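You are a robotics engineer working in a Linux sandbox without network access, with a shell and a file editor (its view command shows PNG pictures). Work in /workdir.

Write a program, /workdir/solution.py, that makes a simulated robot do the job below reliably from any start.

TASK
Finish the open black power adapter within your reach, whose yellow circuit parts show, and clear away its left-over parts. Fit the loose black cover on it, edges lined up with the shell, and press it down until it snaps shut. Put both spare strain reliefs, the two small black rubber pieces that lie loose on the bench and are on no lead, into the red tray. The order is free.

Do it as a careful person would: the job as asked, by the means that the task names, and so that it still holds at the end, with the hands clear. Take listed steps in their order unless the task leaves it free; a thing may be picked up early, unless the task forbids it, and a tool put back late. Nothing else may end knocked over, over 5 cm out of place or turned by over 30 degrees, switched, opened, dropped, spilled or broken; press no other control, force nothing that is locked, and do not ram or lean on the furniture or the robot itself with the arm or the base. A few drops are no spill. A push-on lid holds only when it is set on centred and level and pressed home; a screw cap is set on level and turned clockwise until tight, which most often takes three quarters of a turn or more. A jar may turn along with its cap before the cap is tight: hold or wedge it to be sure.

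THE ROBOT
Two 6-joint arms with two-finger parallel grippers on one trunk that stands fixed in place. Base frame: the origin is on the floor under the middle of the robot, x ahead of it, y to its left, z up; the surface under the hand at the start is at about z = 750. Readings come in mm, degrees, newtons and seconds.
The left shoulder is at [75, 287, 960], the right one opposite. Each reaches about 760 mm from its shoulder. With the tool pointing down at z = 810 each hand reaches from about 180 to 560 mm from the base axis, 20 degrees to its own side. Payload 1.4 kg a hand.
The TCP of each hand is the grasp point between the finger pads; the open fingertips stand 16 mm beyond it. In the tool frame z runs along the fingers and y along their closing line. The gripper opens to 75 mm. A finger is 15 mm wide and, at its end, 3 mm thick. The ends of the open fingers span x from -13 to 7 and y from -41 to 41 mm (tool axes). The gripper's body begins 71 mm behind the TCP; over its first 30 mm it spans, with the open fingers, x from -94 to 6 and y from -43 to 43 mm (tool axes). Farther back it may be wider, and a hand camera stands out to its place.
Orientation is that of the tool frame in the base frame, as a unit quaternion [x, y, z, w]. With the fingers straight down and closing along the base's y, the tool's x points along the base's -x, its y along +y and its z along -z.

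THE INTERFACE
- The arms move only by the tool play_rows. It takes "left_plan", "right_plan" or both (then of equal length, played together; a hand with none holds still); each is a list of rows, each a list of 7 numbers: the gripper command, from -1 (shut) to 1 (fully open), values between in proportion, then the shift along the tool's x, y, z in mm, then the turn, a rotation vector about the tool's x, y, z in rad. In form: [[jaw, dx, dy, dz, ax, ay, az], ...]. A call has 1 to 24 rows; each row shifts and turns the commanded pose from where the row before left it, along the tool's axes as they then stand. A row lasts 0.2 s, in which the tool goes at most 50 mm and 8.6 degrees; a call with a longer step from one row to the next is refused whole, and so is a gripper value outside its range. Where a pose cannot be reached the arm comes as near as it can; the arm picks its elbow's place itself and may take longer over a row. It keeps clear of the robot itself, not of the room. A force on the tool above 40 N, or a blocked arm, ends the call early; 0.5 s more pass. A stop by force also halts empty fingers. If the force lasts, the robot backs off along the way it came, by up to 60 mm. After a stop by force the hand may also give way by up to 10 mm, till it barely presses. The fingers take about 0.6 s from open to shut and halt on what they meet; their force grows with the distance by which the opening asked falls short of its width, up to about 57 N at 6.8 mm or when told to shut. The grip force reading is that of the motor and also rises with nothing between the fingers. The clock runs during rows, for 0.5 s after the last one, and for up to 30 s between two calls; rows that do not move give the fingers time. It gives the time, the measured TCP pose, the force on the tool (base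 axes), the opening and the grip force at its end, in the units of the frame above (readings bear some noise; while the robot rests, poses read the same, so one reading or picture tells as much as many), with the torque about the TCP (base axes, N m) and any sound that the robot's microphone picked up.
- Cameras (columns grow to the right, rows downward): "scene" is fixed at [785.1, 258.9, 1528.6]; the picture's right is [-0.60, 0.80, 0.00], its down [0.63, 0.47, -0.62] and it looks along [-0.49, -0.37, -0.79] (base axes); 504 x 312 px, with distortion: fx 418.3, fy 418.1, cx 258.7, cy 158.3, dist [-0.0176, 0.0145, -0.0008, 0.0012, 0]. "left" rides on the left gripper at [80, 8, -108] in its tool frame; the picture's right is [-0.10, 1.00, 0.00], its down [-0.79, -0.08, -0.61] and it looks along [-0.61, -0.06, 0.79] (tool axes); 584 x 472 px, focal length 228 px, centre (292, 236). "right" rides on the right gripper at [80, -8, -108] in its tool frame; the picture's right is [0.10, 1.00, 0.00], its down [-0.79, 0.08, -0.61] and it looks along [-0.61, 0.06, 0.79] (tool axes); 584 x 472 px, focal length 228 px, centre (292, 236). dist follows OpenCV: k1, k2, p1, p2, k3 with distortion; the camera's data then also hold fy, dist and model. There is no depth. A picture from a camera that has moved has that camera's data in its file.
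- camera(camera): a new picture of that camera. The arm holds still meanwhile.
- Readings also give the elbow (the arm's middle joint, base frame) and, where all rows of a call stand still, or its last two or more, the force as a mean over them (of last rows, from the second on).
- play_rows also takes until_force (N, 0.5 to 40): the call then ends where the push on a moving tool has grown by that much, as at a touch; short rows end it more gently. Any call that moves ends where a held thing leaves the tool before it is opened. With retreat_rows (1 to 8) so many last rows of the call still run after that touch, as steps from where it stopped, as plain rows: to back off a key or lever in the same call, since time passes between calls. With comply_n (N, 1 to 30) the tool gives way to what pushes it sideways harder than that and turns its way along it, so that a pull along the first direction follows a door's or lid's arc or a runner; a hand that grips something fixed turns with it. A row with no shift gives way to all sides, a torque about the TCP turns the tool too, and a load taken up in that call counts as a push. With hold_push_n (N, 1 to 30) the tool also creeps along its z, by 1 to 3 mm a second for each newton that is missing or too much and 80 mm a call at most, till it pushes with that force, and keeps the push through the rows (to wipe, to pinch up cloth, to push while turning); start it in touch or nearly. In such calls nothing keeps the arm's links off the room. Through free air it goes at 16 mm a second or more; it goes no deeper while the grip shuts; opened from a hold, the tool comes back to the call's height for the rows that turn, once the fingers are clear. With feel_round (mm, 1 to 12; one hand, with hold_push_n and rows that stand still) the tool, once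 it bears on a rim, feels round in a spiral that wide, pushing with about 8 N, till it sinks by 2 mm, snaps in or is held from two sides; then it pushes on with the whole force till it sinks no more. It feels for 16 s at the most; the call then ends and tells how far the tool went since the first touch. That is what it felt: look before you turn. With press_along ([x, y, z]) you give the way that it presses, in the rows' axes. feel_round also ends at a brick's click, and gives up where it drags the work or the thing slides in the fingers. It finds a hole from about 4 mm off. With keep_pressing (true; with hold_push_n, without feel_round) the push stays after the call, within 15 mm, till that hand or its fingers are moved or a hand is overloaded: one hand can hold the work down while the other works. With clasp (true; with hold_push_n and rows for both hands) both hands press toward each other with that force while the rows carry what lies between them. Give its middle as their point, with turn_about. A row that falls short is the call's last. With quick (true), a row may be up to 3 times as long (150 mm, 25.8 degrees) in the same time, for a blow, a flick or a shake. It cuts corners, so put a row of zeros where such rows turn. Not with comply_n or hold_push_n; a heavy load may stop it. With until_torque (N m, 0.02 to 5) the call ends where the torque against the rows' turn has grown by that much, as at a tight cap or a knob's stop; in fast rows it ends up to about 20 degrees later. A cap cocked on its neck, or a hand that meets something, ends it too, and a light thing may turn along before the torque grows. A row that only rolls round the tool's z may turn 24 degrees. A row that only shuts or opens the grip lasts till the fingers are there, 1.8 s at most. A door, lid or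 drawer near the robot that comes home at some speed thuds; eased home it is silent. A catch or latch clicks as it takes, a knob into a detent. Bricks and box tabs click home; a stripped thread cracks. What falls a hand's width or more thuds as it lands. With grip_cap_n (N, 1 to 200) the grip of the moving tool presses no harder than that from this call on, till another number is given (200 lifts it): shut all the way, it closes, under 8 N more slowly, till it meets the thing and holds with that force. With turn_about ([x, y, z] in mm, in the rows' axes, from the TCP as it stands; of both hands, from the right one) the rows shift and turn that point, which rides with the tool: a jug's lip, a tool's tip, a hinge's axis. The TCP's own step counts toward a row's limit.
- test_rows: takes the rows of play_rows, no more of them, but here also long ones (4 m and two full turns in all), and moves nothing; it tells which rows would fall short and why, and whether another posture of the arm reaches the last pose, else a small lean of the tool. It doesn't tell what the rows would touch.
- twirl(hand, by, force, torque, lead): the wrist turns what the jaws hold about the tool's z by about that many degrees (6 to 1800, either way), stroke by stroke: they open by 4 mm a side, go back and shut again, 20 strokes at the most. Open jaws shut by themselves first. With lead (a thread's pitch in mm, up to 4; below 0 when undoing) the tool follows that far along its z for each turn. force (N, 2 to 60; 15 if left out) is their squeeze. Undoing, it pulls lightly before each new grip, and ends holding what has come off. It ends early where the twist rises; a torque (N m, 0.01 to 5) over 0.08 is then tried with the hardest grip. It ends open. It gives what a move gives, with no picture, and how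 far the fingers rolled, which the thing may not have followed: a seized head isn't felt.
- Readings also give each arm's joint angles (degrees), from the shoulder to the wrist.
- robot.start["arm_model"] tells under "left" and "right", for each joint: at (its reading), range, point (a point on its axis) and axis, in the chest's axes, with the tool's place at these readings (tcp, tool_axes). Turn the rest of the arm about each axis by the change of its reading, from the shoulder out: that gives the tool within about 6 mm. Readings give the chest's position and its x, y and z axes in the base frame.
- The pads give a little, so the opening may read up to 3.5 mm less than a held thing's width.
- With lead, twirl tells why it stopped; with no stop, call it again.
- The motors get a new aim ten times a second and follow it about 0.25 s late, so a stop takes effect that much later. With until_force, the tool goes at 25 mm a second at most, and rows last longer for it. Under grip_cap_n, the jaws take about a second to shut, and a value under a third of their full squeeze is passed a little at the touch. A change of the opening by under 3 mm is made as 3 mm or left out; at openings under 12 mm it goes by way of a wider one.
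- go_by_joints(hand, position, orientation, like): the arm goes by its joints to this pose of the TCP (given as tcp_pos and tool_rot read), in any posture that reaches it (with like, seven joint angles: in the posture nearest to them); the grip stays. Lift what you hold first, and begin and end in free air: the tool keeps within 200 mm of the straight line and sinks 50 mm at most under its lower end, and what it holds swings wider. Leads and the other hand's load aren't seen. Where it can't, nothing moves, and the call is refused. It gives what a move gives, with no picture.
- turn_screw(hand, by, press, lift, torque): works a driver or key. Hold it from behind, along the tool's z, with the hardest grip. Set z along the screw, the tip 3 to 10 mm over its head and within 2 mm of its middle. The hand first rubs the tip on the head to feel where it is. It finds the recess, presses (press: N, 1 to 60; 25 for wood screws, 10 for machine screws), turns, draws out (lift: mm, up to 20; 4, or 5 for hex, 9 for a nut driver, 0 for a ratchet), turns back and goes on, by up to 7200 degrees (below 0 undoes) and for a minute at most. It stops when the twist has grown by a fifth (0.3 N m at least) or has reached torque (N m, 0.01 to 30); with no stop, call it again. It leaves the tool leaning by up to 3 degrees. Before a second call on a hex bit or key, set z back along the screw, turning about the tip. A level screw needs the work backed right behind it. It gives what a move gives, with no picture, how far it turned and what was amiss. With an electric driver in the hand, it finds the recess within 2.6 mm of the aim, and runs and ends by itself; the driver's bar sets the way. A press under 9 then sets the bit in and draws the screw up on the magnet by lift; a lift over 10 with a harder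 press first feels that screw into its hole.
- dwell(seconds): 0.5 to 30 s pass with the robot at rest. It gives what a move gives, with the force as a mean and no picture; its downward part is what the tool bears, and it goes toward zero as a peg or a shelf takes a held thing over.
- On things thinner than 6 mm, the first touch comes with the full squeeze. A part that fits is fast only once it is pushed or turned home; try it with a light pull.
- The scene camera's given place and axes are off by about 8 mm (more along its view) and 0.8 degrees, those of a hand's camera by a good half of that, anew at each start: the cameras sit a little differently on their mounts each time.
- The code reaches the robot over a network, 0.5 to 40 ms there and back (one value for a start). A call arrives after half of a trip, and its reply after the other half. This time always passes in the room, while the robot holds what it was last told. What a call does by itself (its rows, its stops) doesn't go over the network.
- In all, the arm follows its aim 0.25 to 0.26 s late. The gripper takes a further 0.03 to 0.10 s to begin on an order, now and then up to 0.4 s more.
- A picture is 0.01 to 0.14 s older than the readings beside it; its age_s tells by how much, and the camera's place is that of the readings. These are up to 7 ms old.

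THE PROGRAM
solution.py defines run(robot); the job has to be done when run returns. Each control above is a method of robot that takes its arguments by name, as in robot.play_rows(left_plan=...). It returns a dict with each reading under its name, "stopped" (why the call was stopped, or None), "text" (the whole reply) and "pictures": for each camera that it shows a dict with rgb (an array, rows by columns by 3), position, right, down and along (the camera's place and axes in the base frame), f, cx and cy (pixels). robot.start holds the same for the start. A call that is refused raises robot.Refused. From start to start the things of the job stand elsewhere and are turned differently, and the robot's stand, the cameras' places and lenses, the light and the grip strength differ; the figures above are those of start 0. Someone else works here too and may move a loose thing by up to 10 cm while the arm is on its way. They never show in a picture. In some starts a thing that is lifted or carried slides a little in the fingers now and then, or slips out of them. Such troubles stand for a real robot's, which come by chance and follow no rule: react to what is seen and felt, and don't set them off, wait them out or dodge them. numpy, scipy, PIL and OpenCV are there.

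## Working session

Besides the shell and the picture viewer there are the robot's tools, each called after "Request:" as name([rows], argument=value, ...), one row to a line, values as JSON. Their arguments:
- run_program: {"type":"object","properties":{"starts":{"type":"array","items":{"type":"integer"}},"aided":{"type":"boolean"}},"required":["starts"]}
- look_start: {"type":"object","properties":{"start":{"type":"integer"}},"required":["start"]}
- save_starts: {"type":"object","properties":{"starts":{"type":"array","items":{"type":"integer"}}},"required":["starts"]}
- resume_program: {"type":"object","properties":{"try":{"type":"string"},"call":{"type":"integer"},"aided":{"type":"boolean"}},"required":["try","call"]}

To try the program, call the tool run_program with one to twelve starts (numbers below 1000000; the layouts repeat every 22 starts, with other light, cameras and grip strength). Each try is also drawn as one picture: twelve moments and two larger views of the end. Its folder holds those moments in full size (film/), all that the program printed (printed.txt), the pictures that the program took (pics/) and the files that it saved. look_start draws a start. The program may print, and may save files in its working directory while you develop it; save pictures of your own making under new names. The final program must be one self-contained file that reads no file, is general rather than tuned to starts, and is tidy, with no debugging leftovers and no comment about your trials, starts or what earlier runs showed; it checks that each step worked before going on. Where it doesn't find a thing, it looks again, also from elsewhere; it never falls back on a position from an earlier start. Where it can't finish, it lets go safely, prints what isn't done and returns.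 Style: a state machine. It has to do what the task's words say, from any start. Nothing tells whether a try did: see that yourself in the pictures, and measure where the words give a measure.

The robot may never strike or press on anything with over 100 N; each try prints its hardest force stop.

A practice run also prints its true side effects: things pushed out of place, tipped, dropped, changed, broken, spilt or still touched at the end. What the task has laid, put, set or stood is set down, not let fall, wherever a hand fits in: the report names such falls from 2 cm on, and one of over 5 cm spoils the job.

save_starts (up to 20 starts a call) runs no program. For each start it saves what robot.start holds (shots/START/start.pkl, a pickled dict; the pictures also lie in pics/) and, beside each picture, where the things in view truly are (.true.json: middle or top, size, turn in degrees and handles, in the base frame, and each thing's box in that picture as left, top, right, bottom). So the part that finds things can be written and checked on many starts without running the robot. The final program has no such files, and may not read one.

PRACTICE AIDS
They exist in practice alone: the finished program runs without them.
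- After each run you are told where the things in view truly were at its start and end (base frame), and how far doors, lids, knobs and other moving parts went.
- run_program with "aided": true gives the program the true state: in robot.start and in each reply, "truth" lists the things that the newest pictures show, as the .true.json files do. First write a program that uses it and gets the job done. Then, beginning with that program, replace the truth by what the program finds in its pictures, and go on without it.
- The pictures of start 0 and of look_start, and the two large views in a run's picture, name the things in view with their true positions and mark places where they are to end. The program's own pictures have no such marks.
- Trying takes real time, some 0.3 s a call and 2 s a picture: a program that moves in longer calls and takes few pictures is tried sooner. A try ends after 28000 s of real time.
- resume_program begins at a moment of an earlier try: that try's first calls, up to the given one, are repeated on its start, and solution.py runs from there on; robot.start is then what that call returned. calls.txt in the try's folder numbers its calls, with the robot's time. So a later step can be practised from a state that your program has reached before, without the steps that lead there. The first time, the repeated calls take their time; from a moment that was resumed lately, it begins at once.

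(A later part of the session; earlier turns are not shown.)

View /workdir/view/m.png

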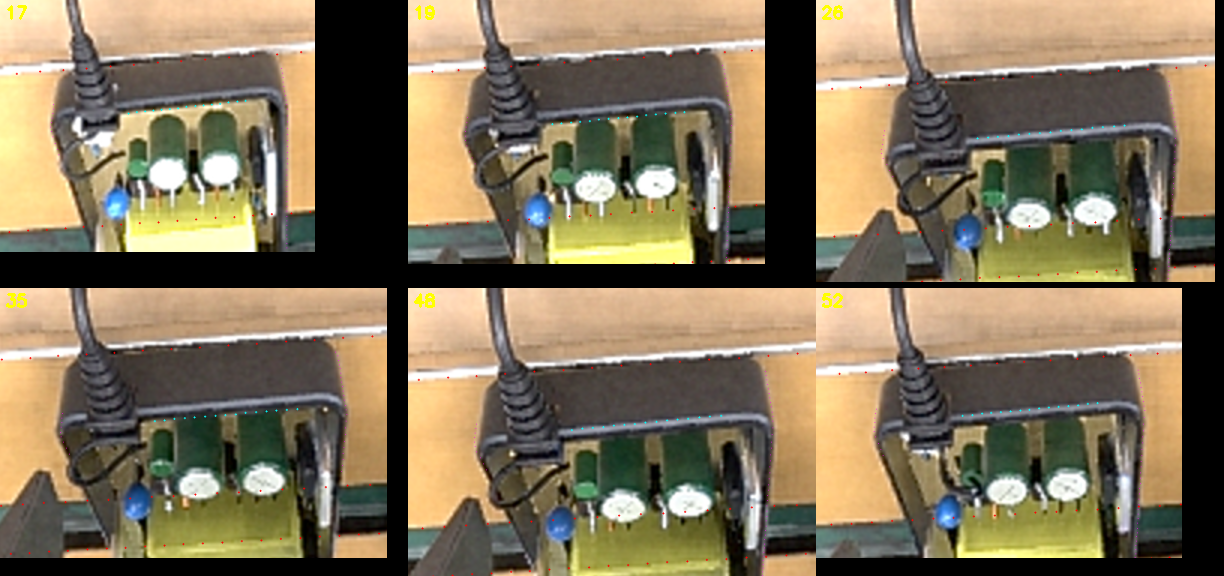

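```bash
cd /workdir; cat src/c_arm.py src/d_things.py
```

```text
# ---------------------------------------------------------------- the arms

TRAVEL_Z = 860.0      # the hand clears everything on the bench at this height


class Arm:
    """One arm with its hand and camera. Poses given to it are true poses in the bench frame."""

    JOINTS = [0, 1, 3, 4, 5, 6]
    FRICTION = np.array([0.2, 1.15, 0.6, 0.55, 0.25, 0.4])   # how far the aim leads each joint before it slips
    LEVER = np.array([9.0, 9.0, 5.0, 4.0, 3.0, 1.2])         # mm at the hand per degree
    STIFFNESS = np.radians([80.0, 80, 80, 10, 10, 10])       # N m per degree
    PARKED = np.array([-5.0, 15, 90, 75, 90, -5])
    LEAST_BEND, GOOD_BEND = 38.0, 65.0                       # of the elbow: the straighter the arm, the more it jerks

    def __init__(self, robot, side):
        self.robot, self.side = robot, side
        start = robot.start
        model = start["arm_model"][side]
        self.zero, self.limits, self.pivots, self.axes = (
            np.array(model[key], float)[self.JOINTS] for key in ("at", "range", "point", "axis"))
        self.axes /= norm(self.axes, axis=1)[:, None]
        self.zero_tool = frame(Rotation.from_matrix(np.transpose(model["tool_axes"])).as_matrix(), model["tcp"])
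        self.chest = frame(Rotation.from_matrix(np.transpose(start["chest axes"])).as_matrix(),
                           start["chest position"])
        self.from_base = np.eye(4)
        self.error = np.zeros(6)          # from the pose that is read to the true one
        self.placed = False               # whether a picture has told that error yet
        self.jaw = 1.0
        self.sounds = []                  # what was heard while this arm moved
        self.note(start)
        self.aim = self.joints.copy()     # the joint angles that the motors are told
        self.nominal_mount = inv(self.read_pose) @ View(start["pictures"][side]).pose
        self.mount, self.calibrated = self.nominal_mount, False

    # Kinematics

    def forward(self, joints):
        """The pose that is read at these joint angles, and its slopes by them."""
        link = self.from_base @ self.chest
        pivots, axes = np.zeros((6, 3)), np.zeros((6, 3))
        for k, rotation in enumerate(turn(self.axes * (joints - self.zero)[:, None])):
            pivots[k], axes[k] = apply(link, self.pivots[k]), link[:3, :3] @ self.axes[k]
            link = link @ frame(rotation, self.pivots[k] - rotation @ self.pivots[k])
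        pose = link @ self.zero_tool
        return pose, np.vstack([np.radians(np.cross(axes, pose[:3, 3] - pivots)).T, axes.T])

    def inverse(self, pose, joints):
        """Joint angles near the given ones at which that pose is read, and what is left over."""
        weight = np.array([1, 1, 1, 3, 3, 3.0])
        for _ in range(25):
            reached, slopes = self.forward(joints)
            miss, slopes = between(reached, pose) * weight, slopes * weight[:, None]
            if norm(miss) < 0.02:
                break
            step = np.linalg.solve(slopes.T @ slopes + 0.005 * np.eye(6), slopes.T @ miss)
            joints = np.clip(joints + step * min(1, 25 / max(abs(step).max(), 1e-9)), *self.limits.T)
            joints[2] = max(joints[2], 16.0)
        return joints, norm(miss)

    def to_read(self, pose):
        return nudged(pose, -self.error)

    def joints_for(self, pose):
        """Joint angles for a true pose, or None where it is out of reach."""
        joints, miss = self.inverse(self.to_read(pose), np.array([30.0, 50, 60, 50, 90, 0]))
        margin = np.minimum(joints - self.limits[:, 0], self.limits[:, 1] - joints).min()
        return joints if miss < 0.3 and joints[2] > self.LEAST_BEND - 8 and margin > 3 else None

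    def bend(self, pose):
        joints = self.joints_for(pose)
        return 0.0 if joints is None else joints[2]

    def heading(self, spot):
        """The yaw at which the arm points at a spot."""
        way = np.asarray(spot)[:2] - apply(self.from_base @ self.chest, self.pivots[0])[:2]
        return np.degrees(np.arctan2(way[1], way[0]))

    def easiest(self, leans, poses_at):
        """The first lean at whose poses the elbow is well bent, else the best one; None if all are out of reach."""
        bends = {}
        for lean in leans:
            bends[lean] = min(map(self.bend, poses_at(lean)))
            if bends[lean] > self.GOOD_BEND:
                break
        lean = max(bends, key=bends.get)
        return lean if bends[lean] > self.LEAST_BEND else None

    def lean_for(self, places, leans):
        """The easiest lean with which the fingertips reach all the places, or None."""
        return self.easiest(leans, lambda lean: [tip_at(place, lean) for place in places])

    def vantage(self, spot, distance):
        """A pose at which the fingers point at the spot from that far, or None."""
        def pose_at(lean):
            return backed(frame(pointing(self.heading(spot), lean), spot), distance)

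        lean = self.easiest(range(0, 41, 4), lambda lean: [pose_at(lean)])
        return None if lean is None else pose_at(lean)

    # Readings

    def note(self, reply):
        self.reply = reply
        joints = np.array(reply[self.side + "_joint angles"], float)[self.JOINTS]
        pose, slopes = self.forward(joints)
        # The angles are read in tenths of a degree; the tool's position is read more finely.
        rest = apply(self.from_base, reply[self.side + "_tcp_pos"]) - pose[:3, 3]
        self.joints = joints + np.linalg.pinv(slopes[:3]) @ rest
        self.read_pose = self.forward(self.joints)[0]
        self.opening = reply[self.side + "_width"]
        self.force = self.from_base[:3, :3] @ reply[self.side + "_ft_force"]

    def use_bench(self, bench):
        self.from_base = inv(bench)
        self.note(self.reply)

    @property
    def pose(self):
        return nudged(self.read_pose, self.error)

    @property
    def strain(self):
        """How far the aim leads each joint, as a share of what its friction bears."""
        return (self.aim - self.joints) / self.FRICTION

    @property
    def holding(self):
        """Whether something keeps the fingers from shutting."""
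        return self.jaw == -1 and self.opening > 2.5

    # Motion

    def play(self, path, still=0, **options):
        """Send the aim through these joint angles; tells whether the arm went the whole way."""
        rows, last = [], self.forward(self.aim)[0]
        for joints in path:
            pose = self.forward(joints)[0]
            rows.append([self.jaw, *map(float, apply(inv(last), pose[:3, 3])),
                         *map(float, Rotation.from_matrix(last[:3, :3].T @ pose[:3, :3]).as_rotvec())])
            last = pose
        rows += [[self.jaw] + [0.0] * 6] * still
        for first in range(0, len(rows), 24):
            reply = self.robot.play_rows(**{self.side + "_plan": rows[first:first + 24]}, **options)
            self.note(reply)
            self.sounds += [sound for sound in ("snap", "pop") if sound in str(reply.get("heard"))]
            if reply["stopped"] or "out of reach" in reply["text"]:
                self.aim = self.joints.copy()
                return False
        if len(path):
            self.aim = path[-1]
        return True

    def path_to(self, goal, pace, straight=True):
        """Joint angles, a row apart, from the present aim to the goal."""
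        start, end = self.forward(self.aim)[0], self.forward(goal)[0]
        way = between(start, end)
        swing = 0 if straight else np.max(abs(goal - self.aim) * self.LEVER)
        count = int(max(norm(way[:3]), swing, norm(way[3:]) * 5) / pace) + 1
        path = []
        for share in np.arange(1, count) / count:
            joints = self.aim + share * (goal - self.aim)
            path.append(self.inverse(nudged(start, share * way), joints)[0] if straight else joints)
        return path + [goal]

    def drive(self, goal, pace, straight=True):
        """Go to these joint angles, aiming each past its goal by what friction will hold it back."""
        return self.play(self.path_to(goal + 0.7 * np.sign(goal - self.joints) * self.FRICTION, pace, straight))

    def move(self, pose, pace=20.0):
        """Go to the pose along a straight line."""
        return self.drive(self.inverse(self.to_read(pose), self.joints)[0], pace)

    def travel(self, pose, pace=35.0):
        """Go to the pose by the joints, at a safe height."""
        goal = None if pose is None else self.joints_for(pose)
        if goal is None or not self.rise_clear():
            return False
        above = self.inverse(self.to_read(raised(pose, max(TRAVEL_Z - pose[2, 3], 0))), goal)[0]
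        return self.drive(above, pace, straight=False) and (pose[2, 3] >= TRAVEL_Z or self.move(pose))

    def rise(self, height, pace=15.0):
        return self.move(raised(self.pose, height), pace)

    def rise_clear(self):
        return self.pose[2, 3] > TRAVEL_Z - 10 or self.rise(TRAVEL_Z - self.pose[2, 3])

    def park(self):
        """Lift the hand and swing it out of the other arm's way."""
        self.rise_clear()
        return self.drive(self.PARKED, 45.0, straight=False)

    def anchor(self):
        """Give the motors their present aim anew, outright: rows only ever shift it."""
        pose = inv(self.from_base) @ self.forward(self.aim)[0]
        self.note(self.robot.go_by_joints(hand=self.side, position=pose[:3, 3].tolist(),
                                          orientation=Rotation.from_matrix(pose[:3, :3]).as_quat().tolist(),
                                          like=np.insert(self.aim, 2, 0).tolist()))

    def relax(self):
        """Aim at where the arm stands, so that friction alone holds it."""
        return self.play([self.joints])

    def edge_toward(self, pose, slack, spare_shoulder):
        """Wind up a little the aim of each joint that has to move. The shoulder slips in the longest jerks."""
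        slopes, miss = self.forward(self.joints)[1] / slack[:, None], between(self.pose, pose) / slack
        for shoulder in (1e4, 0.1) if spare_shoulder else (0.1,):
            wanted = np.linalg.solve(slopes.T @ slopes + np.diag([0.1, shoulder, 0.1, 0.1, 0.1, 0.1]), slopes.T @ miss)
            if abs(miss - slopes @ wanted).max() < 0.7:
                break
        way, wanted = np.sign(wanted), abs(wanted) / self.FRICTION
        wound = way * (np.maximum(way * self.strain, 0.4) + np.minimum(0.7 * wanted, 0.3))
        return self.play([self.joints + self.FRICTION * np.where(wanted > 0.15, wound, 0.5 * self.strain)])

    def creep(self, pose, slack, angle=0.8):
        """Come to rest at the pose, within the slack along x, y and z; back off upward from anything in the way."""
        slack, strained = np.r_[slack, angle, angle, 0.75 * angle], 0
        for _ in range(40):
            if np.all(abs(between(self.pose, pose)) < slack):
                self.play([], still=1)
                if np.all(abs(between(self.pose, pose)) < 1.2 * slack):
                    return True
            elif not self.edge_toward(pose, slack, True):
                break
            strained = strained + 1 if abs(self.strain[1:4]).max() > 2.5 else 0
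            if strained > 2:
                self.rise(6)
                break
        return False

    def feel_down(self, pose):
        """Sink toward the pose until the hand bears on something, and rest there; tells whether it does."""
        for _ in range(60):
            height = self.pose[2, 3] - pose[2, 3]
            if height < 0 or not self.edge_toward(raised(pose, height - 6), np.ones(6), False):
                break
            if self.force[2] > 5:
                return self.relax()
        self.relax()
        return False

    def push(self, force, joints):
        """From these joint angles, aim each joint as far ahead as it takes to push down with that force."""
        slopes = self.forward(joints)[1][2] / np.radians(1) / 1000
        return self.play(self.path_to(joints - slopes * force / self.STIFFNESS, 8.0, straight=False), still=2)

    def set_opening(self, opening, **options):
        self.jaw = float(np.clip(2 * opening / FULL_OPENING - 1, -1, 1))
        return self.play([], still=3, **options)

    # Sight

    def view_of(self, picture):
        view = View(picture)
        view.pose = self.mount
        pinched = [box((-22, 18), (-14, 14), (0, 24))] if self.holding and self.opening < 30 else []
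        for part in hand_parts(self.opening) + pinched:
            view.hidden |= view.silhouette(part, 3 if self.calibrated else 12)
        view.pose = self.from_base @ View(picture).pose
        return view

    def place(self, view):
        """Place a view by the bench's edges, and learn from it how far the readings are off."""
        near, wide = np.array([3, 0, 3, 1, 1, 1.0]), np.array([12, 0, 9, 3, 3, 3.0])
        fits = [fit_bench(view, self.pose, self.mount, near)] if self.placed else []
        for spread in (near * 1.5, wide):
            if not fits or max(share for _, share in fits) < 0.55:
                fits.append(fit_bench(view, align_bench(view, self.pose, self.mount, spread), self.mount, spread))
        doubt = 0.04 * self.placed       # the error's angles change little from pose to pose
        tool, share = max(fits, key=lambda fit: fit[1] - doubt * norm(between(self.pose, fit[0])[3:]))
        view.placed = share > 0.35
        if view.placed:
            self.error, self.placed = between(self.read_pose, tool), True
        view.pose = self.pose @ self.mount
        view.balance()
        return view

    def calibrate(self, views):
        """Find how the camera sits on the hand, from views taken with the fingers fully open."""
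        mount, support = fit_mount(views, self.nominal_mount, FULL_OPENING)
        if support > 0.6:
            self.mount, self.calibrated = mount, True

    def look(self):
        return self.place(self.view_of(self.robot.camera(camera=self.side)["pictures"][self.side]))


# -------------------------------------------------------------- the things

def yellow(rgb):
    r, g, b = np.moveaxis(rgb, -1, 0)
    return (g > 0.85 * r) & (g < 1.2 * r) & (g - b > 0.2 * g) & (g > 110)


def black(rgb):
    r, g, b = np.moveaxis(rgb, -1, 0)
    return (r < 180) & (r - b < 0.2 * r + 8) & (g - (r + b) / 2 < 0.06 * g + 6)


def long_axis(blob):
    """The middle of a blob's least rectangle, the yaw of its long side, and its sides."""
    middle, sides, angle = cv2.minAreaRect(blob.astype(np.float32))
    return np.array(middle), wrapped(angle + 90 * (sides[1] > sides[0]), 180), sorted(sides, reverse=True)


def within_reach(spot, bench):
    return norm(apply(bench, [*spot[:2], 0])[:2]) < 780


def shell_clutter(view, shell):
    """Pixels at which the circuit parts, the lead and the boards' white face break the shell's outline."""
    parts = box((-46, 48), (-25, 25), (SHELL_HEIGHT, PARTS_HEIGHT))
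    lead = box((-74, -48), LEAD_EXIT + np.array([-6.5, 4.5]), (12, 22))
    face = box([BOARDS_NEAR], shell[1, 3] + np.array([-80, 80]), (BENCH_Z, BOARD_Z))
    return view.silhouette(apply(shell, parts), 1) | view.silhouette(apply(shell, lead), 1) | view.silhouette(face, 3)


def fit_shell(view, shell, spread, coarse=None, hidden=0):
    """Fit the open shell; spread and coarse are given as x, y, yaw."""
    def level(steps):
        return None if steps is None else [steps[0], steps[1], 0, 0, 0, steps[2]]

    if coarse is not None:
        shell, _ = fit_shape(view, SHELL, shell, level(spread), level(coarse), hidden | shell_clutter(view, shell))
    pixels, normals = line_normals(view, apply(shell, LIP), shell[:3, 1], shell[:3, 0])
    seen = view.shows(pixels, hidden) & (apply(inv(shell), view.pose[:3, 3])[0] < -68)
    return fit_shape(view, SHELL, shell, level(spread), None, hidden | shell_clutter(view, shell),
                     inner=(LIP[seen], normals[seen]))


def find_shell(view, bench):
    """The open adapter's pose, found by its yellow transformer, or None."""
    tops, rims = TopView(view, BOARD_Z + 30), TopView(view, BOARD_Z + 12)
    case = cv2.GaussianBlur(np.float32(woodiness(rims.rgb) < 0.5) * (rims.rgb[..., 0] < 120), (0, 0), 2)
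    band = rounded_box(CASE_LENGTH, CASE_WIDTH, 6, [(0, 3)])[:, :2]
    band = np.vstack([band * share + np.roll(band, 1, axis=0) * (1 - share) for share in np.linspace(0, 1, 9)])
    found = []
    for blob in tops.blobs(opened(closed(yellow(tops.rgb), 3), 11)):
        if not 450 < len(blob) < 2200 or not within_reach(blob.mean(axis=0), bench):
            continue
        poses = [flat(*blob.mean(axis=0), BOARD_Z, yaw) @ flat(-TRANSFORMER[0], -TRANSFORMER[1], 0, 0)
                 for yaw in range(-88, 90, 4)]

        def fit(pose):
            inside, outside = ((band * scale @ pose[:2, :2].T + pose[:2, 3] - rims.origin)[:, ::-1]
                               for scale in (1, [1.25, 1.45]))
            return np.mean(sample(case, inside) - sample(case, outside))

        found.append(fit_shell(view, max(poses, key=fit), [5, 5, 3], [4, 4, 3]))
    return max(found, key=lambda fit: fit[1]) if found else (None, 0.0)


def wire_contrast(view, shell):
    """How clearly the dark output wire crosses the pale circuit board on its way to the shell's side."""
    lines = box(np.arange(-42, -28, 0.5), range(-21, -16), [19]).reshape(-1, 5, 3)
    light = brightness(sample(view.rgb, view.project(apply(shell, lines))))
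    return np.median(cv2.morphologyEx(light, cv2.MORPH_BLACKHAT, np.ones((9, 1), np.uint8))[4:-4].max(axis=0))


def find_cases(view, bench, shape, shell=None):
    """Smooth black boxes of the adapter's size that lie flat on the bench: poses and supports, the best first."""
    top = TopView(view, BOARD_Z + shape[:, 2].max() - 4)
    mask = black(top.rgb)
    if shell is not None:
        mask &= sample(view.silhouette(apply(shell, OPEN_ADAPTER)), top.pixels) == 0
    found = []
    for blob in top.blobs(opened(closed(mask, 3), 37)):
        middle, yaw, _ = long_axis(blob)
        if 2500 < len(blob) < 14000 and within_reach(middle, bench):
            ground = ground_under(flat(*middle, 0, yaw))
            found.append(fit_shape(view, shape, flat(*middle, ground, yaw), [5, 5, 1, 1, 1, 3], [7, 7, 0, 0, 0, 5]))
    return sorted(found, key=lambda fit: -fit[1])


def find_tray(view, bench):
    """The red tray's pose, and how well its silhouette matches the red patch."""
    top = TopView(view, TRAY_RIM_Z, xs=(-220, 400))
    blobs = [blob for blob in top.blobs(closed(redness(top.rgb) > 0.5, 15))
             if len(blob) > 12000 and within_reach(blob.mean(axis=0), bench)]
    if not blobs:
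        return None, 0.0
    middle, yaw, sides = long_axis(blobs[0])
    red = redness(view.rgb * view.gain)
    fits = []
    # Part of the tray may be out of sight, so each corner of the red patch is tried as one of the tray's.
    for quarter, seen in ((0, sides), (90, sides[::-1])):
        for corner in box((-1, 1), (-1, 1), [0]) * (np.r_[seen, 0] / 2 - TRAY.max(axis=0)):
            tray, _ = fit_shape(view, TRAY, flat(*middle, BENCH_Z, yaw + quarter) @ flat(*corner, 0),
                                [9, 9, 0, 0, 0, 5], [10, 10, 0, 0, 0, 5], image=np.float32(255 - 255 * red))
            inside, around = (view.silhouette(apply(tray, TRAY), margin) > view.hidden for margin in (0, 30))
            fits.append((tray, np.sum(inside & (red > 0.5)) / (np.sum(inside | around & (red > 0.5)) + 1)))
    return max(fits, key=lambda fit: fit[1])
```

```bash
cd /workdir; cat src/e_reliefs.py
```

```text
# ------------------------------------------------------ the strain reliefs

def brightness(rgb):
    """On a log scale, so that an edge counts alike on light and on dark ground."""
    return np.log(0.4 * rgb[..., 0] + 0.6 * rgb[..., 1] + 8).astype(np.float32)


def resting(view, point):
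    """Where a relief lies that shows at this point: in the groove, on the boards or beside them."""
    eye = view.pose[:3, 3]
    groove, boards, bench = (eye + (point - eye) * (ground + RELIEF_HEIGHT - eye[2]) / (point[2] - eye[2])
                             for ground in (GROOVE_Z, BOARD_Z, BENCH_Z))
    return groove if abs(groove[0]) < GROOVE_HALF - 2 else boards if BOARDS_NEAR < boards[0] < BOARDS_FAR else bench


def fit_relief(view, spot, reach=5):
    """Fit a strain relief near a spot: its pose, the contrast of its outline, and its support."""
    image = 100 * brightness(view.rgb * view.gain)
    shifts = box(range(-reach, reach + 1), range(-reach, reach + 1), [0])[:, None]
    scale = view.focal / apply(inv(view.pose), spot)[2]
    found = []
    for yaw in range(0, 360, 15):
        points, normals = outline(view, RELIEF, flat(*spot, yaw))
        pixels = view.project(apply(flat(*spot, yaw), points) + shifts)
        rise = sample(image, pixels + (1 + scale) * normals) - sample(image, pixels - 0.8 * normals)
        contrast = (np.clip(rise, -30, 60) * view.shows(pixels)).mean(axis=1)
        found.append((contrast.max(), yaw, spot + shifts[contrast.argmax(), 0]))
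    contrast, yaw, spot = max(found, key=lambda fit: fit[0])
    pose, support = fit_shape(view, RELIEF, flat(*resting(view, spot), yaw), [2, 2, 0, 0, 0, 10], image=image)
    return pose, contrast, support


class Ground(TopView):
    """The bench near a camera, and what lies on it. Bare, the bench looks alike all along its length."""

    def __init__(self, view):
        super().__init__(view, BOARD_Z + 1, xs=(-260, 330), ys=(-480, 380))
        self.view = view
        self.valid &= (self.distance < 480) & (self.x > BENCH_EDGE)
        self.light = brightness(self.rgb)
        self.usual = np.ma.median(np.ma.array(self.light, mask=~self.valid), axis=1).filled(0)[:, None]
        self.darkening = (self.usual - self.light) * self.valid
        self.dark = black(self.rgb) & (self.darkening > 0.5)
        self.cases = np.zeros_like(self.dark)
        for blob in self.blobs(opened(self.dark, 7)):
            self.cases[tuple((blob - self.origin).T)] = len(blob) > 600
        self.cases = closed(self.cases, 33)
        wood = (self.x > TRIM_EDGE) & (self.x < BOARDS_FAR) & (abs(self.x - BENCH_LINES[:, :1, None]).min(axis=0) > 6)
        self.cloth = wood & (abs(self.x) > GROOVE_HALF) & (woodiness(self.rgb) < 0.2) & (self.rgb[..., 0] < 235)
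        self.cloth = opened(self.cloth & ~self.dark & self.valid, 7)

    def specks(self):
        """Spots that are darker than the bench to either side of them."""
        dips = cv2.morphologyEx(self.light, cv2.MORPH_BLACKHAT, np.ones((1, 35), np.uint8))
        dips = cv2.GaussianBlur(np.minimum(dips, 0.8) * self.valid, (0, 0), 3.5)
        peaks = (dips == cv2.dilate(dips, disk(15))) & (dips > np.where(self.usual > 4.5, 0.4, 0.22))
        blocked = self.cases | ~self.valid & (self.x > BENCH_EDGE)
        peaks &= ~grown(blocked, 10) & (self.distance < 2 * (self.eye[2] - BOARD_Z))
        return [resting(self.view, np.r_[cell + self.origin, self.height]) for cell in np.argwhere(peaks)]

    def covered_by(self, relief, margin):
        return sample(self.view.silhouette(apply(relief, RELIEF), margin), self.pixels) > 0

    def on_lead(self, relief):
        """Whether a thin dark line runs on from an end, as it does from the plug and from a fitted relief."""
        lines = np.minimum(self.darkening, cv2.morphologyEx(self.light, cv2.MORPH_BLACKHAT, disk(11)))
        fan = np.array([[(x, y, -2) for y in np.linspace(-1, 1, 21) * (0.45 * x - 2.5)] for x in range(13, 28)])
        ahead, back = (np.percentile(self.behind(lines, apply(relief, fan * [side, 1, 1])).max(axis=1), 20)
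                       for side in (1, -1))
        return ahead > 0.3 + 0.3 * (abs(relief[0, 3]) < GROOVE_HALF) or back > 0.7

    def lies_free(self, relief):
        """Whether it is black, on no lead, and has bare bench round it."""
        colour = np.median(self.behind(self.rgb, apply(relief, box(range(-8, 4), (-1, 0, 1), [0]))), axis=0)
        own = self.covered_by(relief, 2)
        ring = grown(own, 4) & ~own
        odd = (abs(self.darkening) > 0.75) | self.cloth | (redness(self.rgb) > 0.5)
        return black(colour) and colour[0] < 90 and odd[ring].mean() < 0.13 and not self.on_lead(relief)

    def reliefs(self):
        """The poses of the loose strain reliefs, the clearest first."""
        found = []
        fits = [fit_relief(self.view, spot) for spot in self.specks()]
        for pose, contrast, support in sorted(fits, key=lambda fit: -fit[1] * fit[2]):
            apart = all(norm(pose[:2, 3] - other[:2, 3]) > 17 for other in found)
            if contrast > 30 and support > 0.42 and apart and BENCH_EDGE + 2 < pose[0, 3] < 280 and self.lies_free(pose):
                found.append(pose)
        return found

    def heights(self, without=None):
        """How high the bench, or whatever lies there, reaches at each spot."""
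        heights = cv2.dilate(np.float32(surface_height(self.x)), disk(3))
        dark = self.dark if without is None else self.dark & ~self.covered_by(without, 4)
        for mask, margin, top in ((dark, 2, heights + 5), (opened(dark, 5), 2, heights + 11), (self.cloth, 3, heights + 12),
                                  (self.cases, 3, BOARD_Z + 40), (opened(redness(self.rgb) > 0.5, 9), 10, TRAY_RIM_Z)):
            heights = np.where(grown(mask & self.valid, margin), np.maximum(heights, top), heights)
        return heights

    def intrusion(self, heights, points):
        """How deep the deepest of these points would sink into something."""
        cells = np.clip(np.round(points[..., :2] - self.origin).astype(int), 0, np.array(heights.shape) - 1)
        return np.maximum(heights[cells[..., 0], cells[..., 1]] - points[..., 2], 0).max(axis=-1)


def plan_grip(arm, ground, relief, tried=()):
    """The best grip on a relief, across it or by its ends: the tool's pose, its opening and the yaw; or None."""
    heights, middle = ground.heights(relief), relief[:3, 3] - [0, 0, RELIEF_HEIGHT]
    grips = []
    for yaw in np.r_[0, 180, yaw_of(relief) + np.arange(0, 360, 10)]:
        offset = yaw - yaw_of(relief)
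        place = flat(*middle, yaw)
        lean = arm.lean_for([raised(place, 50)], range(0, 41, 5)) if abs(wrapped(offset, 90)) < 35 else None
        if lean is None:
            continue
        extent = (RELIEF @ turn([0, 0, offset]))[:, 1]
        awkward = (0.08 * abs(wrapped(offset, 90)) + 1.2 * (abs(wrapped(offset, 180)) > 45) + 0.04 * lean
                   + 0.06 * max(arm.GOOD_BEND - arm.bend(tip_at(place, lean)), 0)
                   + 0.004 * abs(wrapped(yaw - arm.heading(middle)))
                   + sum(abs(wrapped(yaw - old, 180)) < 25 for old in tried))
        for gaps in box((3, 5, 8), (3, 5, 8), [0])[:, :2]:
            low, high = extent.min() - gaps[0], extent.max() + gaps[1]
            points = hand_points(high - low)
            for ahead in range(-5, 7):
                pose = tip_at(place @ flat(ahead + 0.09 * lean - 6, (low + high) / 2, 0, 0), lean)
                depth = ground.intrusion(heights, apply(pose, points))
                grips.append((awkward + np.sum(3 / gaps) + 0.04 * ahead ** 2 + depth, depth, pose, high - low, yaw))
    grips = [grip for grip in grips if grip[1] < 7]
    return min(grips, key=lambda grip: grip[0])[2:] if grips else None


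def reliefs_in(view, tray):
    """Where small black things lie on the tray's floor, in the tray's frame."""
    top = TopView(view, TRAY_FLOOR_Z + RELIEF_HEIGHT, xs=(-220, 400))
    floor = np.all(abs((np.dstack([top.x, top.y]) - tray[:2, 3]) @ tray[:2, :2]) < TRAY_FLOOR, axis=2)
    tint = (top.rgb[..., 0] - top.rgb[..., 1]) / (top.rgb[..., 0] + 30)
    dark = (tint < 0.42) & (top.rgb[..., 0] < 130) & closed(redness(top.rgb) > 0.5, 31)
    return [apply(inv(tray), [*blob.mean(axis=0), 0])[:2] for blob in top.blobs(opened(dark & floor, 3))
            if 40 < len(blob) < 600]


def plan_release(arm, tray, taken):
    """A tool pose on the tray's floor, well clear of its rim and of what lies in it; or None."""
    poses, hand = [], hand_points(30)
    for spot in box(range(-60, 61, 15), range(-36, 37, 12), [TRAY_FLOOR_Z - BENCH_Z]):
        apart = min([40] + [norm(spot[:2] - other) for other in taken])
        for lean in range(0, 41, 8):
            pose = tip_at(flat(*apply(tray, spot), arm.heading(apply(tray, spot))), lean)
            points = apply(inv(tray) @ pose, hand)
            beside = abs(np.min(TRAY_FLOOR + 10 - abs(points[:, :2]), axis=1)) - 7
            clearance = min(np.maximum(beside, points[:, 2] + BENCH_Z - TRAY_RIM_Z).min(), 20)
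            bend = min(arm.bend(raised(pose, 75)), arm.GOOD_BEND) if clearance > 3 and apart > 22 else 0
            if bend > arm.LEAST_BEND:
                poses.append((clearance + 0.5 * (bend + apart) - 0.1 * lean - 0.05 * norm(spot[:2]), pose))
    return max(poses, key=lambda pose: pose[0])[1] if poses else None
```

```bash
cd /workdir; cat src/f_job.py
```

```text
# ------------------------------------------------------- the state machine

class Job:
    """Each state is a method that does one step, checks it and returns the state that follows."""

    MOST_VISITS = 8
    WIRE_HEIGHTS = (21.5, 20.3, 22.7, 19.5, 23.5)     # of the fingertip that brushes the wire in, attempt by attempt
    SEARCH_SPOTS = [(-60, -130), (-60, 0), (-60, -260), (-60, 110), (-150, -60), (40, -60), (40, -200), (-150, 70),
                    (40, 70), (-150, -190), (30, -330), (130, -230), (130, 60), (-20, -190), (-20, -70), (-20, 40)]

    def __init__(self, robot):
        self.robot = robot
        self.left, self.right = Arm(robot, "left"), Arm(robot, "right")
        pictures = robot.start["pictures"]
        self.bench = find_bench(View(pictures["scene"]), [arm.view_of(pictures[arm.side]) for arm in self.arms])
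        for arm in self.arms:
            arm.use_bench(self.bench)
        self.views = {arm: [arm.place(arm.view_of(pictures[arm.side]))] for arm in self.arms}
        self.shell = self.cover = self.cover_place = self.held = self.tray = self.relief = None
        self.wire_attempts, self.wire_in, self.shut = 0, False, False
        self.sighted, self.failed_grips, self.in_tray = [], [], []

    @property
    def arms(self):
        return self.left, self.right

    def run(self):
        for state in (self.get_ready, self.find_adapter, self.check_tray):
            visits = Counter()
            try:
                while state is not None and visits[state] < self.MOST_VISITS:
                    visits[state] += 1
                    state = state()
            except self.robot.Refused as refusal:
                print(f"The robot refused a call in {state.__name__}: {refusal}")
            self.withdraw()
        if not self.shut:
            print("Not done: the adapter's cover is not snapped shut.")
        if len(self.in_tray) < 2:
            print(f"Not done: {len(self.in_tray)} of the 2 spare strain reliefs lie in the tray.")

    def get_ready(self):
        for arm in self.arms:
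            arm.park()
            arm.anchor()

    def withdraw(self):
        """Set down whatever a hand still holds, and take both hands away."""
        for arm in self.arms:
            if arm.holding:
                arm.feel_down(raised(arm.pose, -120))
                arm.set_opening(arm.opening + 12)
            arm.park()

    def look_at(self, arm, spot, distance):
        """A view of a spot, or None where the arm cannot get one. The first views also calibrate the camera."""
        if not arm.travel(arm.vantage([*spot[:2], BOARD_Z], distance)):
            return None
        view = arm.look()
        if not arm.calibrated and arm.opening > FULL_OPENING - 1:
            self.views[arm].append(view)
            if len(self.views[arm]) > 3:
                arm.calibrate(self.views[arm])
        return view

    def scene(self):
        return scene_view(self.robot.camera(camera="scene")["pictures"]["scene"], self.bench)

    # Keeping track of the shell and the cover

    def see_shell(self, view):
        """Bring the shell's pose up to date; tells whether the view shows it."""
        fits = [(None, 0.0) if self.shell is None else fit_shell(view, self.shell, [2, 4, 1], [1.5, 4, 1])]
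        if fits[0][1] < 0.55:
            fits.append(find_shell(view, self.bench))
        shell, support = max(fits, key=lambda fit: fit[1])
        if view.placed and support > 0.45:
            self.shell = shell
        return view.placed and support > 0.45

    def see_cover(self, view):
        """Bring the pose of the cover on the bench up to date; tells whether the view shows it."""
        fits = [(None, 0.0)]
        if self.cover is not None:
            fits.append(fit_shape(view, COVER, self.cover, [5, 5, 1, 0.5, 0.5, 3], [3, 5, 0, 0, 0, 2]))
        if fits[-1][1] < 0.65:
            fits += find_cases(view, self.bench, COVER, self.shell)
        cover, support = max(fits, key=lambda fit: fit[1])
        if view.placed and support > 0.55:
            yaw = yaw_of(self.shell) + wrapped(yaw_of(cover) - yaw_of(self.shell), 180)
            self.cover = flat(*cover[:2, 3], ground_under(cover), yaw)
        return view.placed and support > 0.55

    def see_cover_on_shell(self, view):
        """Fit the cover where it lies on the shell; tells whether it is there."""
        cover, support = fit_shape(view, COVER, raised(self.shell, 20), [3, 3, 3, 2, 3, 2], [2, 3, 1.5, 1, 2, 1])
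        self.cover = cover if support > 0.45 else None
        return support > 0.45

    def see_held_cover(self):
        """Look how the cover sits in the hand, and where the shell is below it; tells whether both show."""
        view = self.left.look()
        cover, support = fit_shape(view, COVER, self.left.pose @ self.held, [2, 1, 2, 0.5, 3, 0.5])
        if support < 0.5:
            cover, support = fit_shape(view, COVER, cover, [2, 1, 2, 0.5, 3, 0.5], [4, 0.5, 4, 0, 6, 0])
        if support > 0.4:
            self.held = inv(self.left.pose) @ cover
        hidden = view.silhouette(apply(self.left.pose @ self.held, COVER), 2)
        shell, shell_support = fit_shell(view, self.shell, [1, 4, 2], [0, 4, 0], hidden)
        if abs(yaw_of(shell) - yaw_of(self.shell)) < 1.2:      # too little of it shows to trust a slight turn
            shell, shell_support = fit_shell(view, self.shell, [0.3, 4, 0], [0, 4, 0], hidden)
        if shell_support > 0.55:
            self.shell = shell
        return view.placed and support > 0.4 and shell_support > 0.55

    # The adapter

    def find_adapter(self):
        """Find the open adapter and the loose cover."""
        arm = self.left
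        arm.set_opening(FULL_OPENING)
        self.shell = self.cover = None
        for spot in ((-110, 0), (-40, 120), (-40, -70), (-20, 40), (-20, 210), (-20, -160), (-110, 140), (50, 60)):
            view = self.look_at(arm, spot, 130)
            if view is not None and (self.see_shell(view) or self.shell is not None):
                self.see_cover(view)
            if arm.calibrated and self.cover is not None:
                return self.grip_cover if self.wire_in else self.tuck_wire
        return self.find_adapter

    def tuck_wire(self):
        """The output wire bulges over the shell's side, where the cover would pinch it: brush it in with a finger."""
        arm, height = self.left, self.WIRE_HEIGHTS[self.wire_attempts % len(self.WIRE_HEIGHTS)]
        lean = arm.lean_for([self.shell @ flat(-43, 6, 20, 0)], range(6, 40, 3))
        if lean is None:
            return self.find_adapter

        def beside_wire(z):
            return tip_at(self.shell @ flat(-45 + lean / 4, -31, z, 0), lean, FULL_OPENING / 2)

        arm.set_opening(FULL_OPENING, grip_cap_n=200)
        if not (arm.travel(beside_wire(75)) and self.see_shell(arm.look())
                and arm.move(beside_wire(42)) and self.see_shell(arm.look())):
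            return self.find_adapter
        self.wire_attempts += 1
        arm.move(beside_wire(height + 7), 8)
        for z in (height + 3, height, height):
            arm.creep(beside_wire(z), [1.5, 1, 0.5 if z == height else 1.5], 1.2)
            if not self.see_shell(arm.look()):
                return self.find_adapter
        arm.set_opening(48)
        arm.set_opening(FULL_OPENING)
        arm.move(beside_wire(42), 10)
        view = arm.look()
        if not self.see_shell(view):
            return self.find_adapter
        self.wire_in = wire_contrast(view, self.shell) < 0.5
        return self.grip_cover if self.wire_in else self.tuck_wire

    def grip_cover(self):
        """Take the cover by its long sides, from the bench or from where it lies askew on the shell."""
        arm, on_shell = self.left, self.cover[2, 3] > BOARD_Z + 10
        lean = arm.lean_for([raised(self.shell, 30)], range(10, 41, 3))
        if lean is not None and arm.bend(tip_at(raised(self.cover, 60), lean)) < arm.LEAST_BEND + 7:
            lean = arm.lean_for([raised(self.cover, 5)], range(lean, 41, 3))
        if lean is None:
            return self.find_adapter

        def over_cover(z):
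            return tip_at(flat(*self.cover[:3, 3], yaw_of(self.cover)) @ flat(-7, 0, 4.5 + z, 0), lean)

        see = self.see_cover_on_shell if on_shell else self.see_cover
        arm.set_opening(FULL_OPENING)
        for go, z in ((arm.travel, 55), (arm.move, 25), (arm.move, 25)):
            if not (go(over_cover(z)) and see(arm.look())):
                return self.find_adapter
            if abs(between(arm.pose, over_cover(25))).max() < 5:
                break
        arm.move(over_cover(7), 8)
        arm.creep(over_cover(0), [2, 1, 1.2], 1.2)
        arm.set_opening(0, grip_cap_n=40)
        cover, support = fit_shape(arm.look(), COVER, self.cover, [5, 5, 1, 0.5, 0.5, 3], [2, 3, 1, 0, 0, 1])
        if abs(arm.opening - CASE_WIDTH) > 4 or support < 0.4:
            arm.set_opening(FULL_OPENING)
            return self.find_adapter
        self.held = inv(arm.pose) @ cover
        if not on_shell:
            self.cover_place = self.cover
        return self.seat_cover if self.wire_in else self.lay_cover_aside

    def carry_cover(self, place):
        """Bring the cover to 45 mm over a place; tells whether it is still in the hand."""
        arm = self.left
        arm.rise(BOARD_Z + 48 - (arm.pose @ self.held)[2, 3], 10)
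        if arm.holding:
            arm.move(raised(place, 48) @ inv(self.held), 15)
        return arm.holding

    def seat_cover(self):
        """Lower the cover, level and lined up, to just over the shell, and let it settle there."""
        arm, seat = self.left, flat(0.3, 0, 26, 0)
        if not self.carry_cover(self.shell):
            return self.find_adapter
        if not self.see_held_cover():
            return self.lay_cover_aside
        for z in (12, 0, 0, 0, 0, 0):
            arm.creep(raised(self.shell @ seat, z) @ inv(self.held), [0.4, 0.4, 1] if z == 0 else [0.7, 0.5, 2.5])
            seen = self.see_held_cover()
            if not arm.holding:
                return self.find_adapter
            if seen and np.all(abs(between(self.shell @ seat, arm.pose @ self.held)) < [0.7, 0.6, 2, 1.2, 1.2, 0.8]):
                break
        else:
            return self.seat_cover
        arm.set_opening(70)
        arm.rise(35, 10)
        return self.press_cover if self.see_cover_on_shell(arm.look()) else self.find_adapter

    def lay_cover_aside(self):
        """Put the cover back where it lay."""
        arm = self.left
        if self.carry_cover(self.cover_place):
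            arm.move(raised(self.cover_place, 10) @ inv(self.held), 10)
            arm.feel_down(raised(self.cover_place, -4) @ inv(self.held))
        arm.set_opening(FULL_OPENING)
        return self.find_adapter

    def press_cover(self):
        """Press on the cover's middle with the shut fingers until it snaps."""
        arm = self.left
        lean = arm.lean_for([raised(self.shell, 40)], range(9, 41, 3))

        def over_middle(z):
            return tip_at(raised(self.shell, z), lean or 30)

        arm.set_opening(0, grip_cap_n=20)
        arm.move(over_middle(58))
        arm.creep(over_middle(48), [2, 1.5, 2.5], 2)
        arm.sounds.clear()
        if arm.feel_down(over_middle(30)):
            touch = arm.joints
            for force in (10, 20, 28):
                if not arm.push(force, touch) or "snap" in arm.sounds:
                    break
            arm.push(0, touch)
        arm.rise(35)
        arm.set_opening(FULL_OPENING)
        return self.check_cover

    def check_cover(self):
        """The cover is shut if it snapped, did not spring open again, and lies low and level."""
        arm = self.left
        if not self.see_cover_on_shell(arm.look()):
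            return self.find_adapter
        low = self.cover[2, 3] - self.shell[2, 3] < (SHUT_HEIGHT + LOOSE_HEIGHT) / 2 and tilt_of(self.cover) < 2
        if "pop" in arm.sounds:
            self.wire_in = False
        self.shut = low and arm.sounds[-1:] == ["snap"]
        return None if self.shut else self.grip_cover

    # The strain reliefs

    def see_tray(self, view):
        """Bring the tray's pose up to date; tells whether the view shows it."""
        tray, support = find_tray(view, self.bench)
        if support > 0.8:
            self.tray = tray
        return support > 0.8

    def look_at_tray(self):
        """A view that shows the tray from close by, or None."""
        for spot in (None, None, (150, -130), (150, 20), (150, -260)):
            if spot is None and self.tray is None:
                continue
            view = self.look_at(self.right, self.tray[:2, 3] if spot is None else spot, 140)
            if view is not None and self.see_tray(view):
                return view
            self.see_tray(self.scene())
        return None

    def check_tray(self):
        """Count the reliefs in the tray."""
        self.right.set_opening(FULL_OPENING)
        if self.tray is None:
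            self.see_tray(self.scene())
        view = self.look_at_tray()
        if view is None:
            return self.check_tray
        self.in_tray = reliefs_in(view, self.tray)
        return None if len(self.in_tray) >= 2 else self.find_relief

    def find_relief(self):
        """Search the bench for a loose relief, first where one has been sighted."""
        arm = self.right
        arm.set_opening(FULL_OPENING)
        spots = list(self.SEARCH_SPOTS)
        while spots or self.sighted:
            if self.sighted and arm.calibrated:
                self.relief = self.sighted.pop(0)
                view = self.look_at(arm, self.relief[:2, 3], 110)
                if view is not None and self.see_relief(view, 30):
                    return self.grip_relief
                continue
            view = self.look_at(arm, spots.pop(0), 140) if spots else None
            if view is not None and view.placed:
                self.sighted += [relief for relief in Ground(view).reliefs()
                                 if all(norm(relief[:2, 3] - other[:2, 3]) > 25 for other in self.sighted)]
            elif not spots:
                break
        return self.check_tray

    def see_relief(self, view, reach):
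        """Find the relief again within that reach of where it was; tells whether it is there."""
        self.ground = Ground(view)
        near = [relief for relief in self.ground.reliefs() if norm(relief[:2, 3] - self.relief[:2, 3]) < reach]
        if near and view.placed:
            self.relief = min(near, key=lambda relief: norm(relief[:2, 3] - self.relief[:2, 3]))
        return bool(near) and view.placed

    def grip_relief(self):
        """Pinch the relief with the fingertips down on the bench."""
        arm = self.right
        tried = [yaw for spot, yaw in self.failed_grips if norm(spot - self.relief[:2, 3]) < 25]
        grip = plan_grip(arm, self.ground, self.relief, tried)
        if grip is None:
            return self.find_relief
        pose, opening, yaw = grip
        offset = pose[:3, 3] - self.relief[:3, 3]

        def over_relief(z):
            return frame(pose[:3, :3], self.relief[:3, 3] + offset + [0, 0, z])

        self.failed_grips.append((self.relief[:2, 3], yaw))
        arm.set_opening(opening)
        for go, z, reach in ((arm.travel, 60, 14), (arm.move, 22, 5)):
            if not go(over_relief(z)):
                return self.find_relief
            relief, contrast, support = fit_relief(arm.look(), self.relief[:3, 3], reach)
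            if contrast < 22 or support < 0.35:
                return self.find_relief
            self.relief = flat(*relief[:2, 3], self.relief[2, 3], yaw_of(relief))
        arm.creep(over_relief(12), [1, 1, 2.5], 1.5)
        arm.feel_down(over_relief(-4))
        arm.set_opening(0, grip_cap_n=20)
        if arm.holding:
            arm.rise(25, 8)
        if arm.holding:
            return self.place_relief
        arm.set_opening(opening)
        self.sighted.insert(0, self.relief)
        return self.find_relief

    def place_relief(self):
        """Set the relief down on the tray's floor."""
        arm = self.right
        view = self.look_at_tray()
        pose = None if view is None else plan_release(arm, self.tray, reliefs_in(view, self.tray))
        if not arm.holding:
            return self.check_tray
        if pose is None or not arm.travel(raised(pose, 75)) or not self.see_tray(arm.look()):
            return self.place_relief
        pose = plan_release(arm, self.tray, reliefs_in(view, self.tray))
        arm.move(raised(pose, 70))
        arm.move(raised(pose, 20), 12)
        arm.feel_down(raised(pose, -15))
        arm.set_opening(arm.opening + 12)
        arm.rise(70)
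        return self.check_tray


def run(robot):
    Job(robot).run()
```

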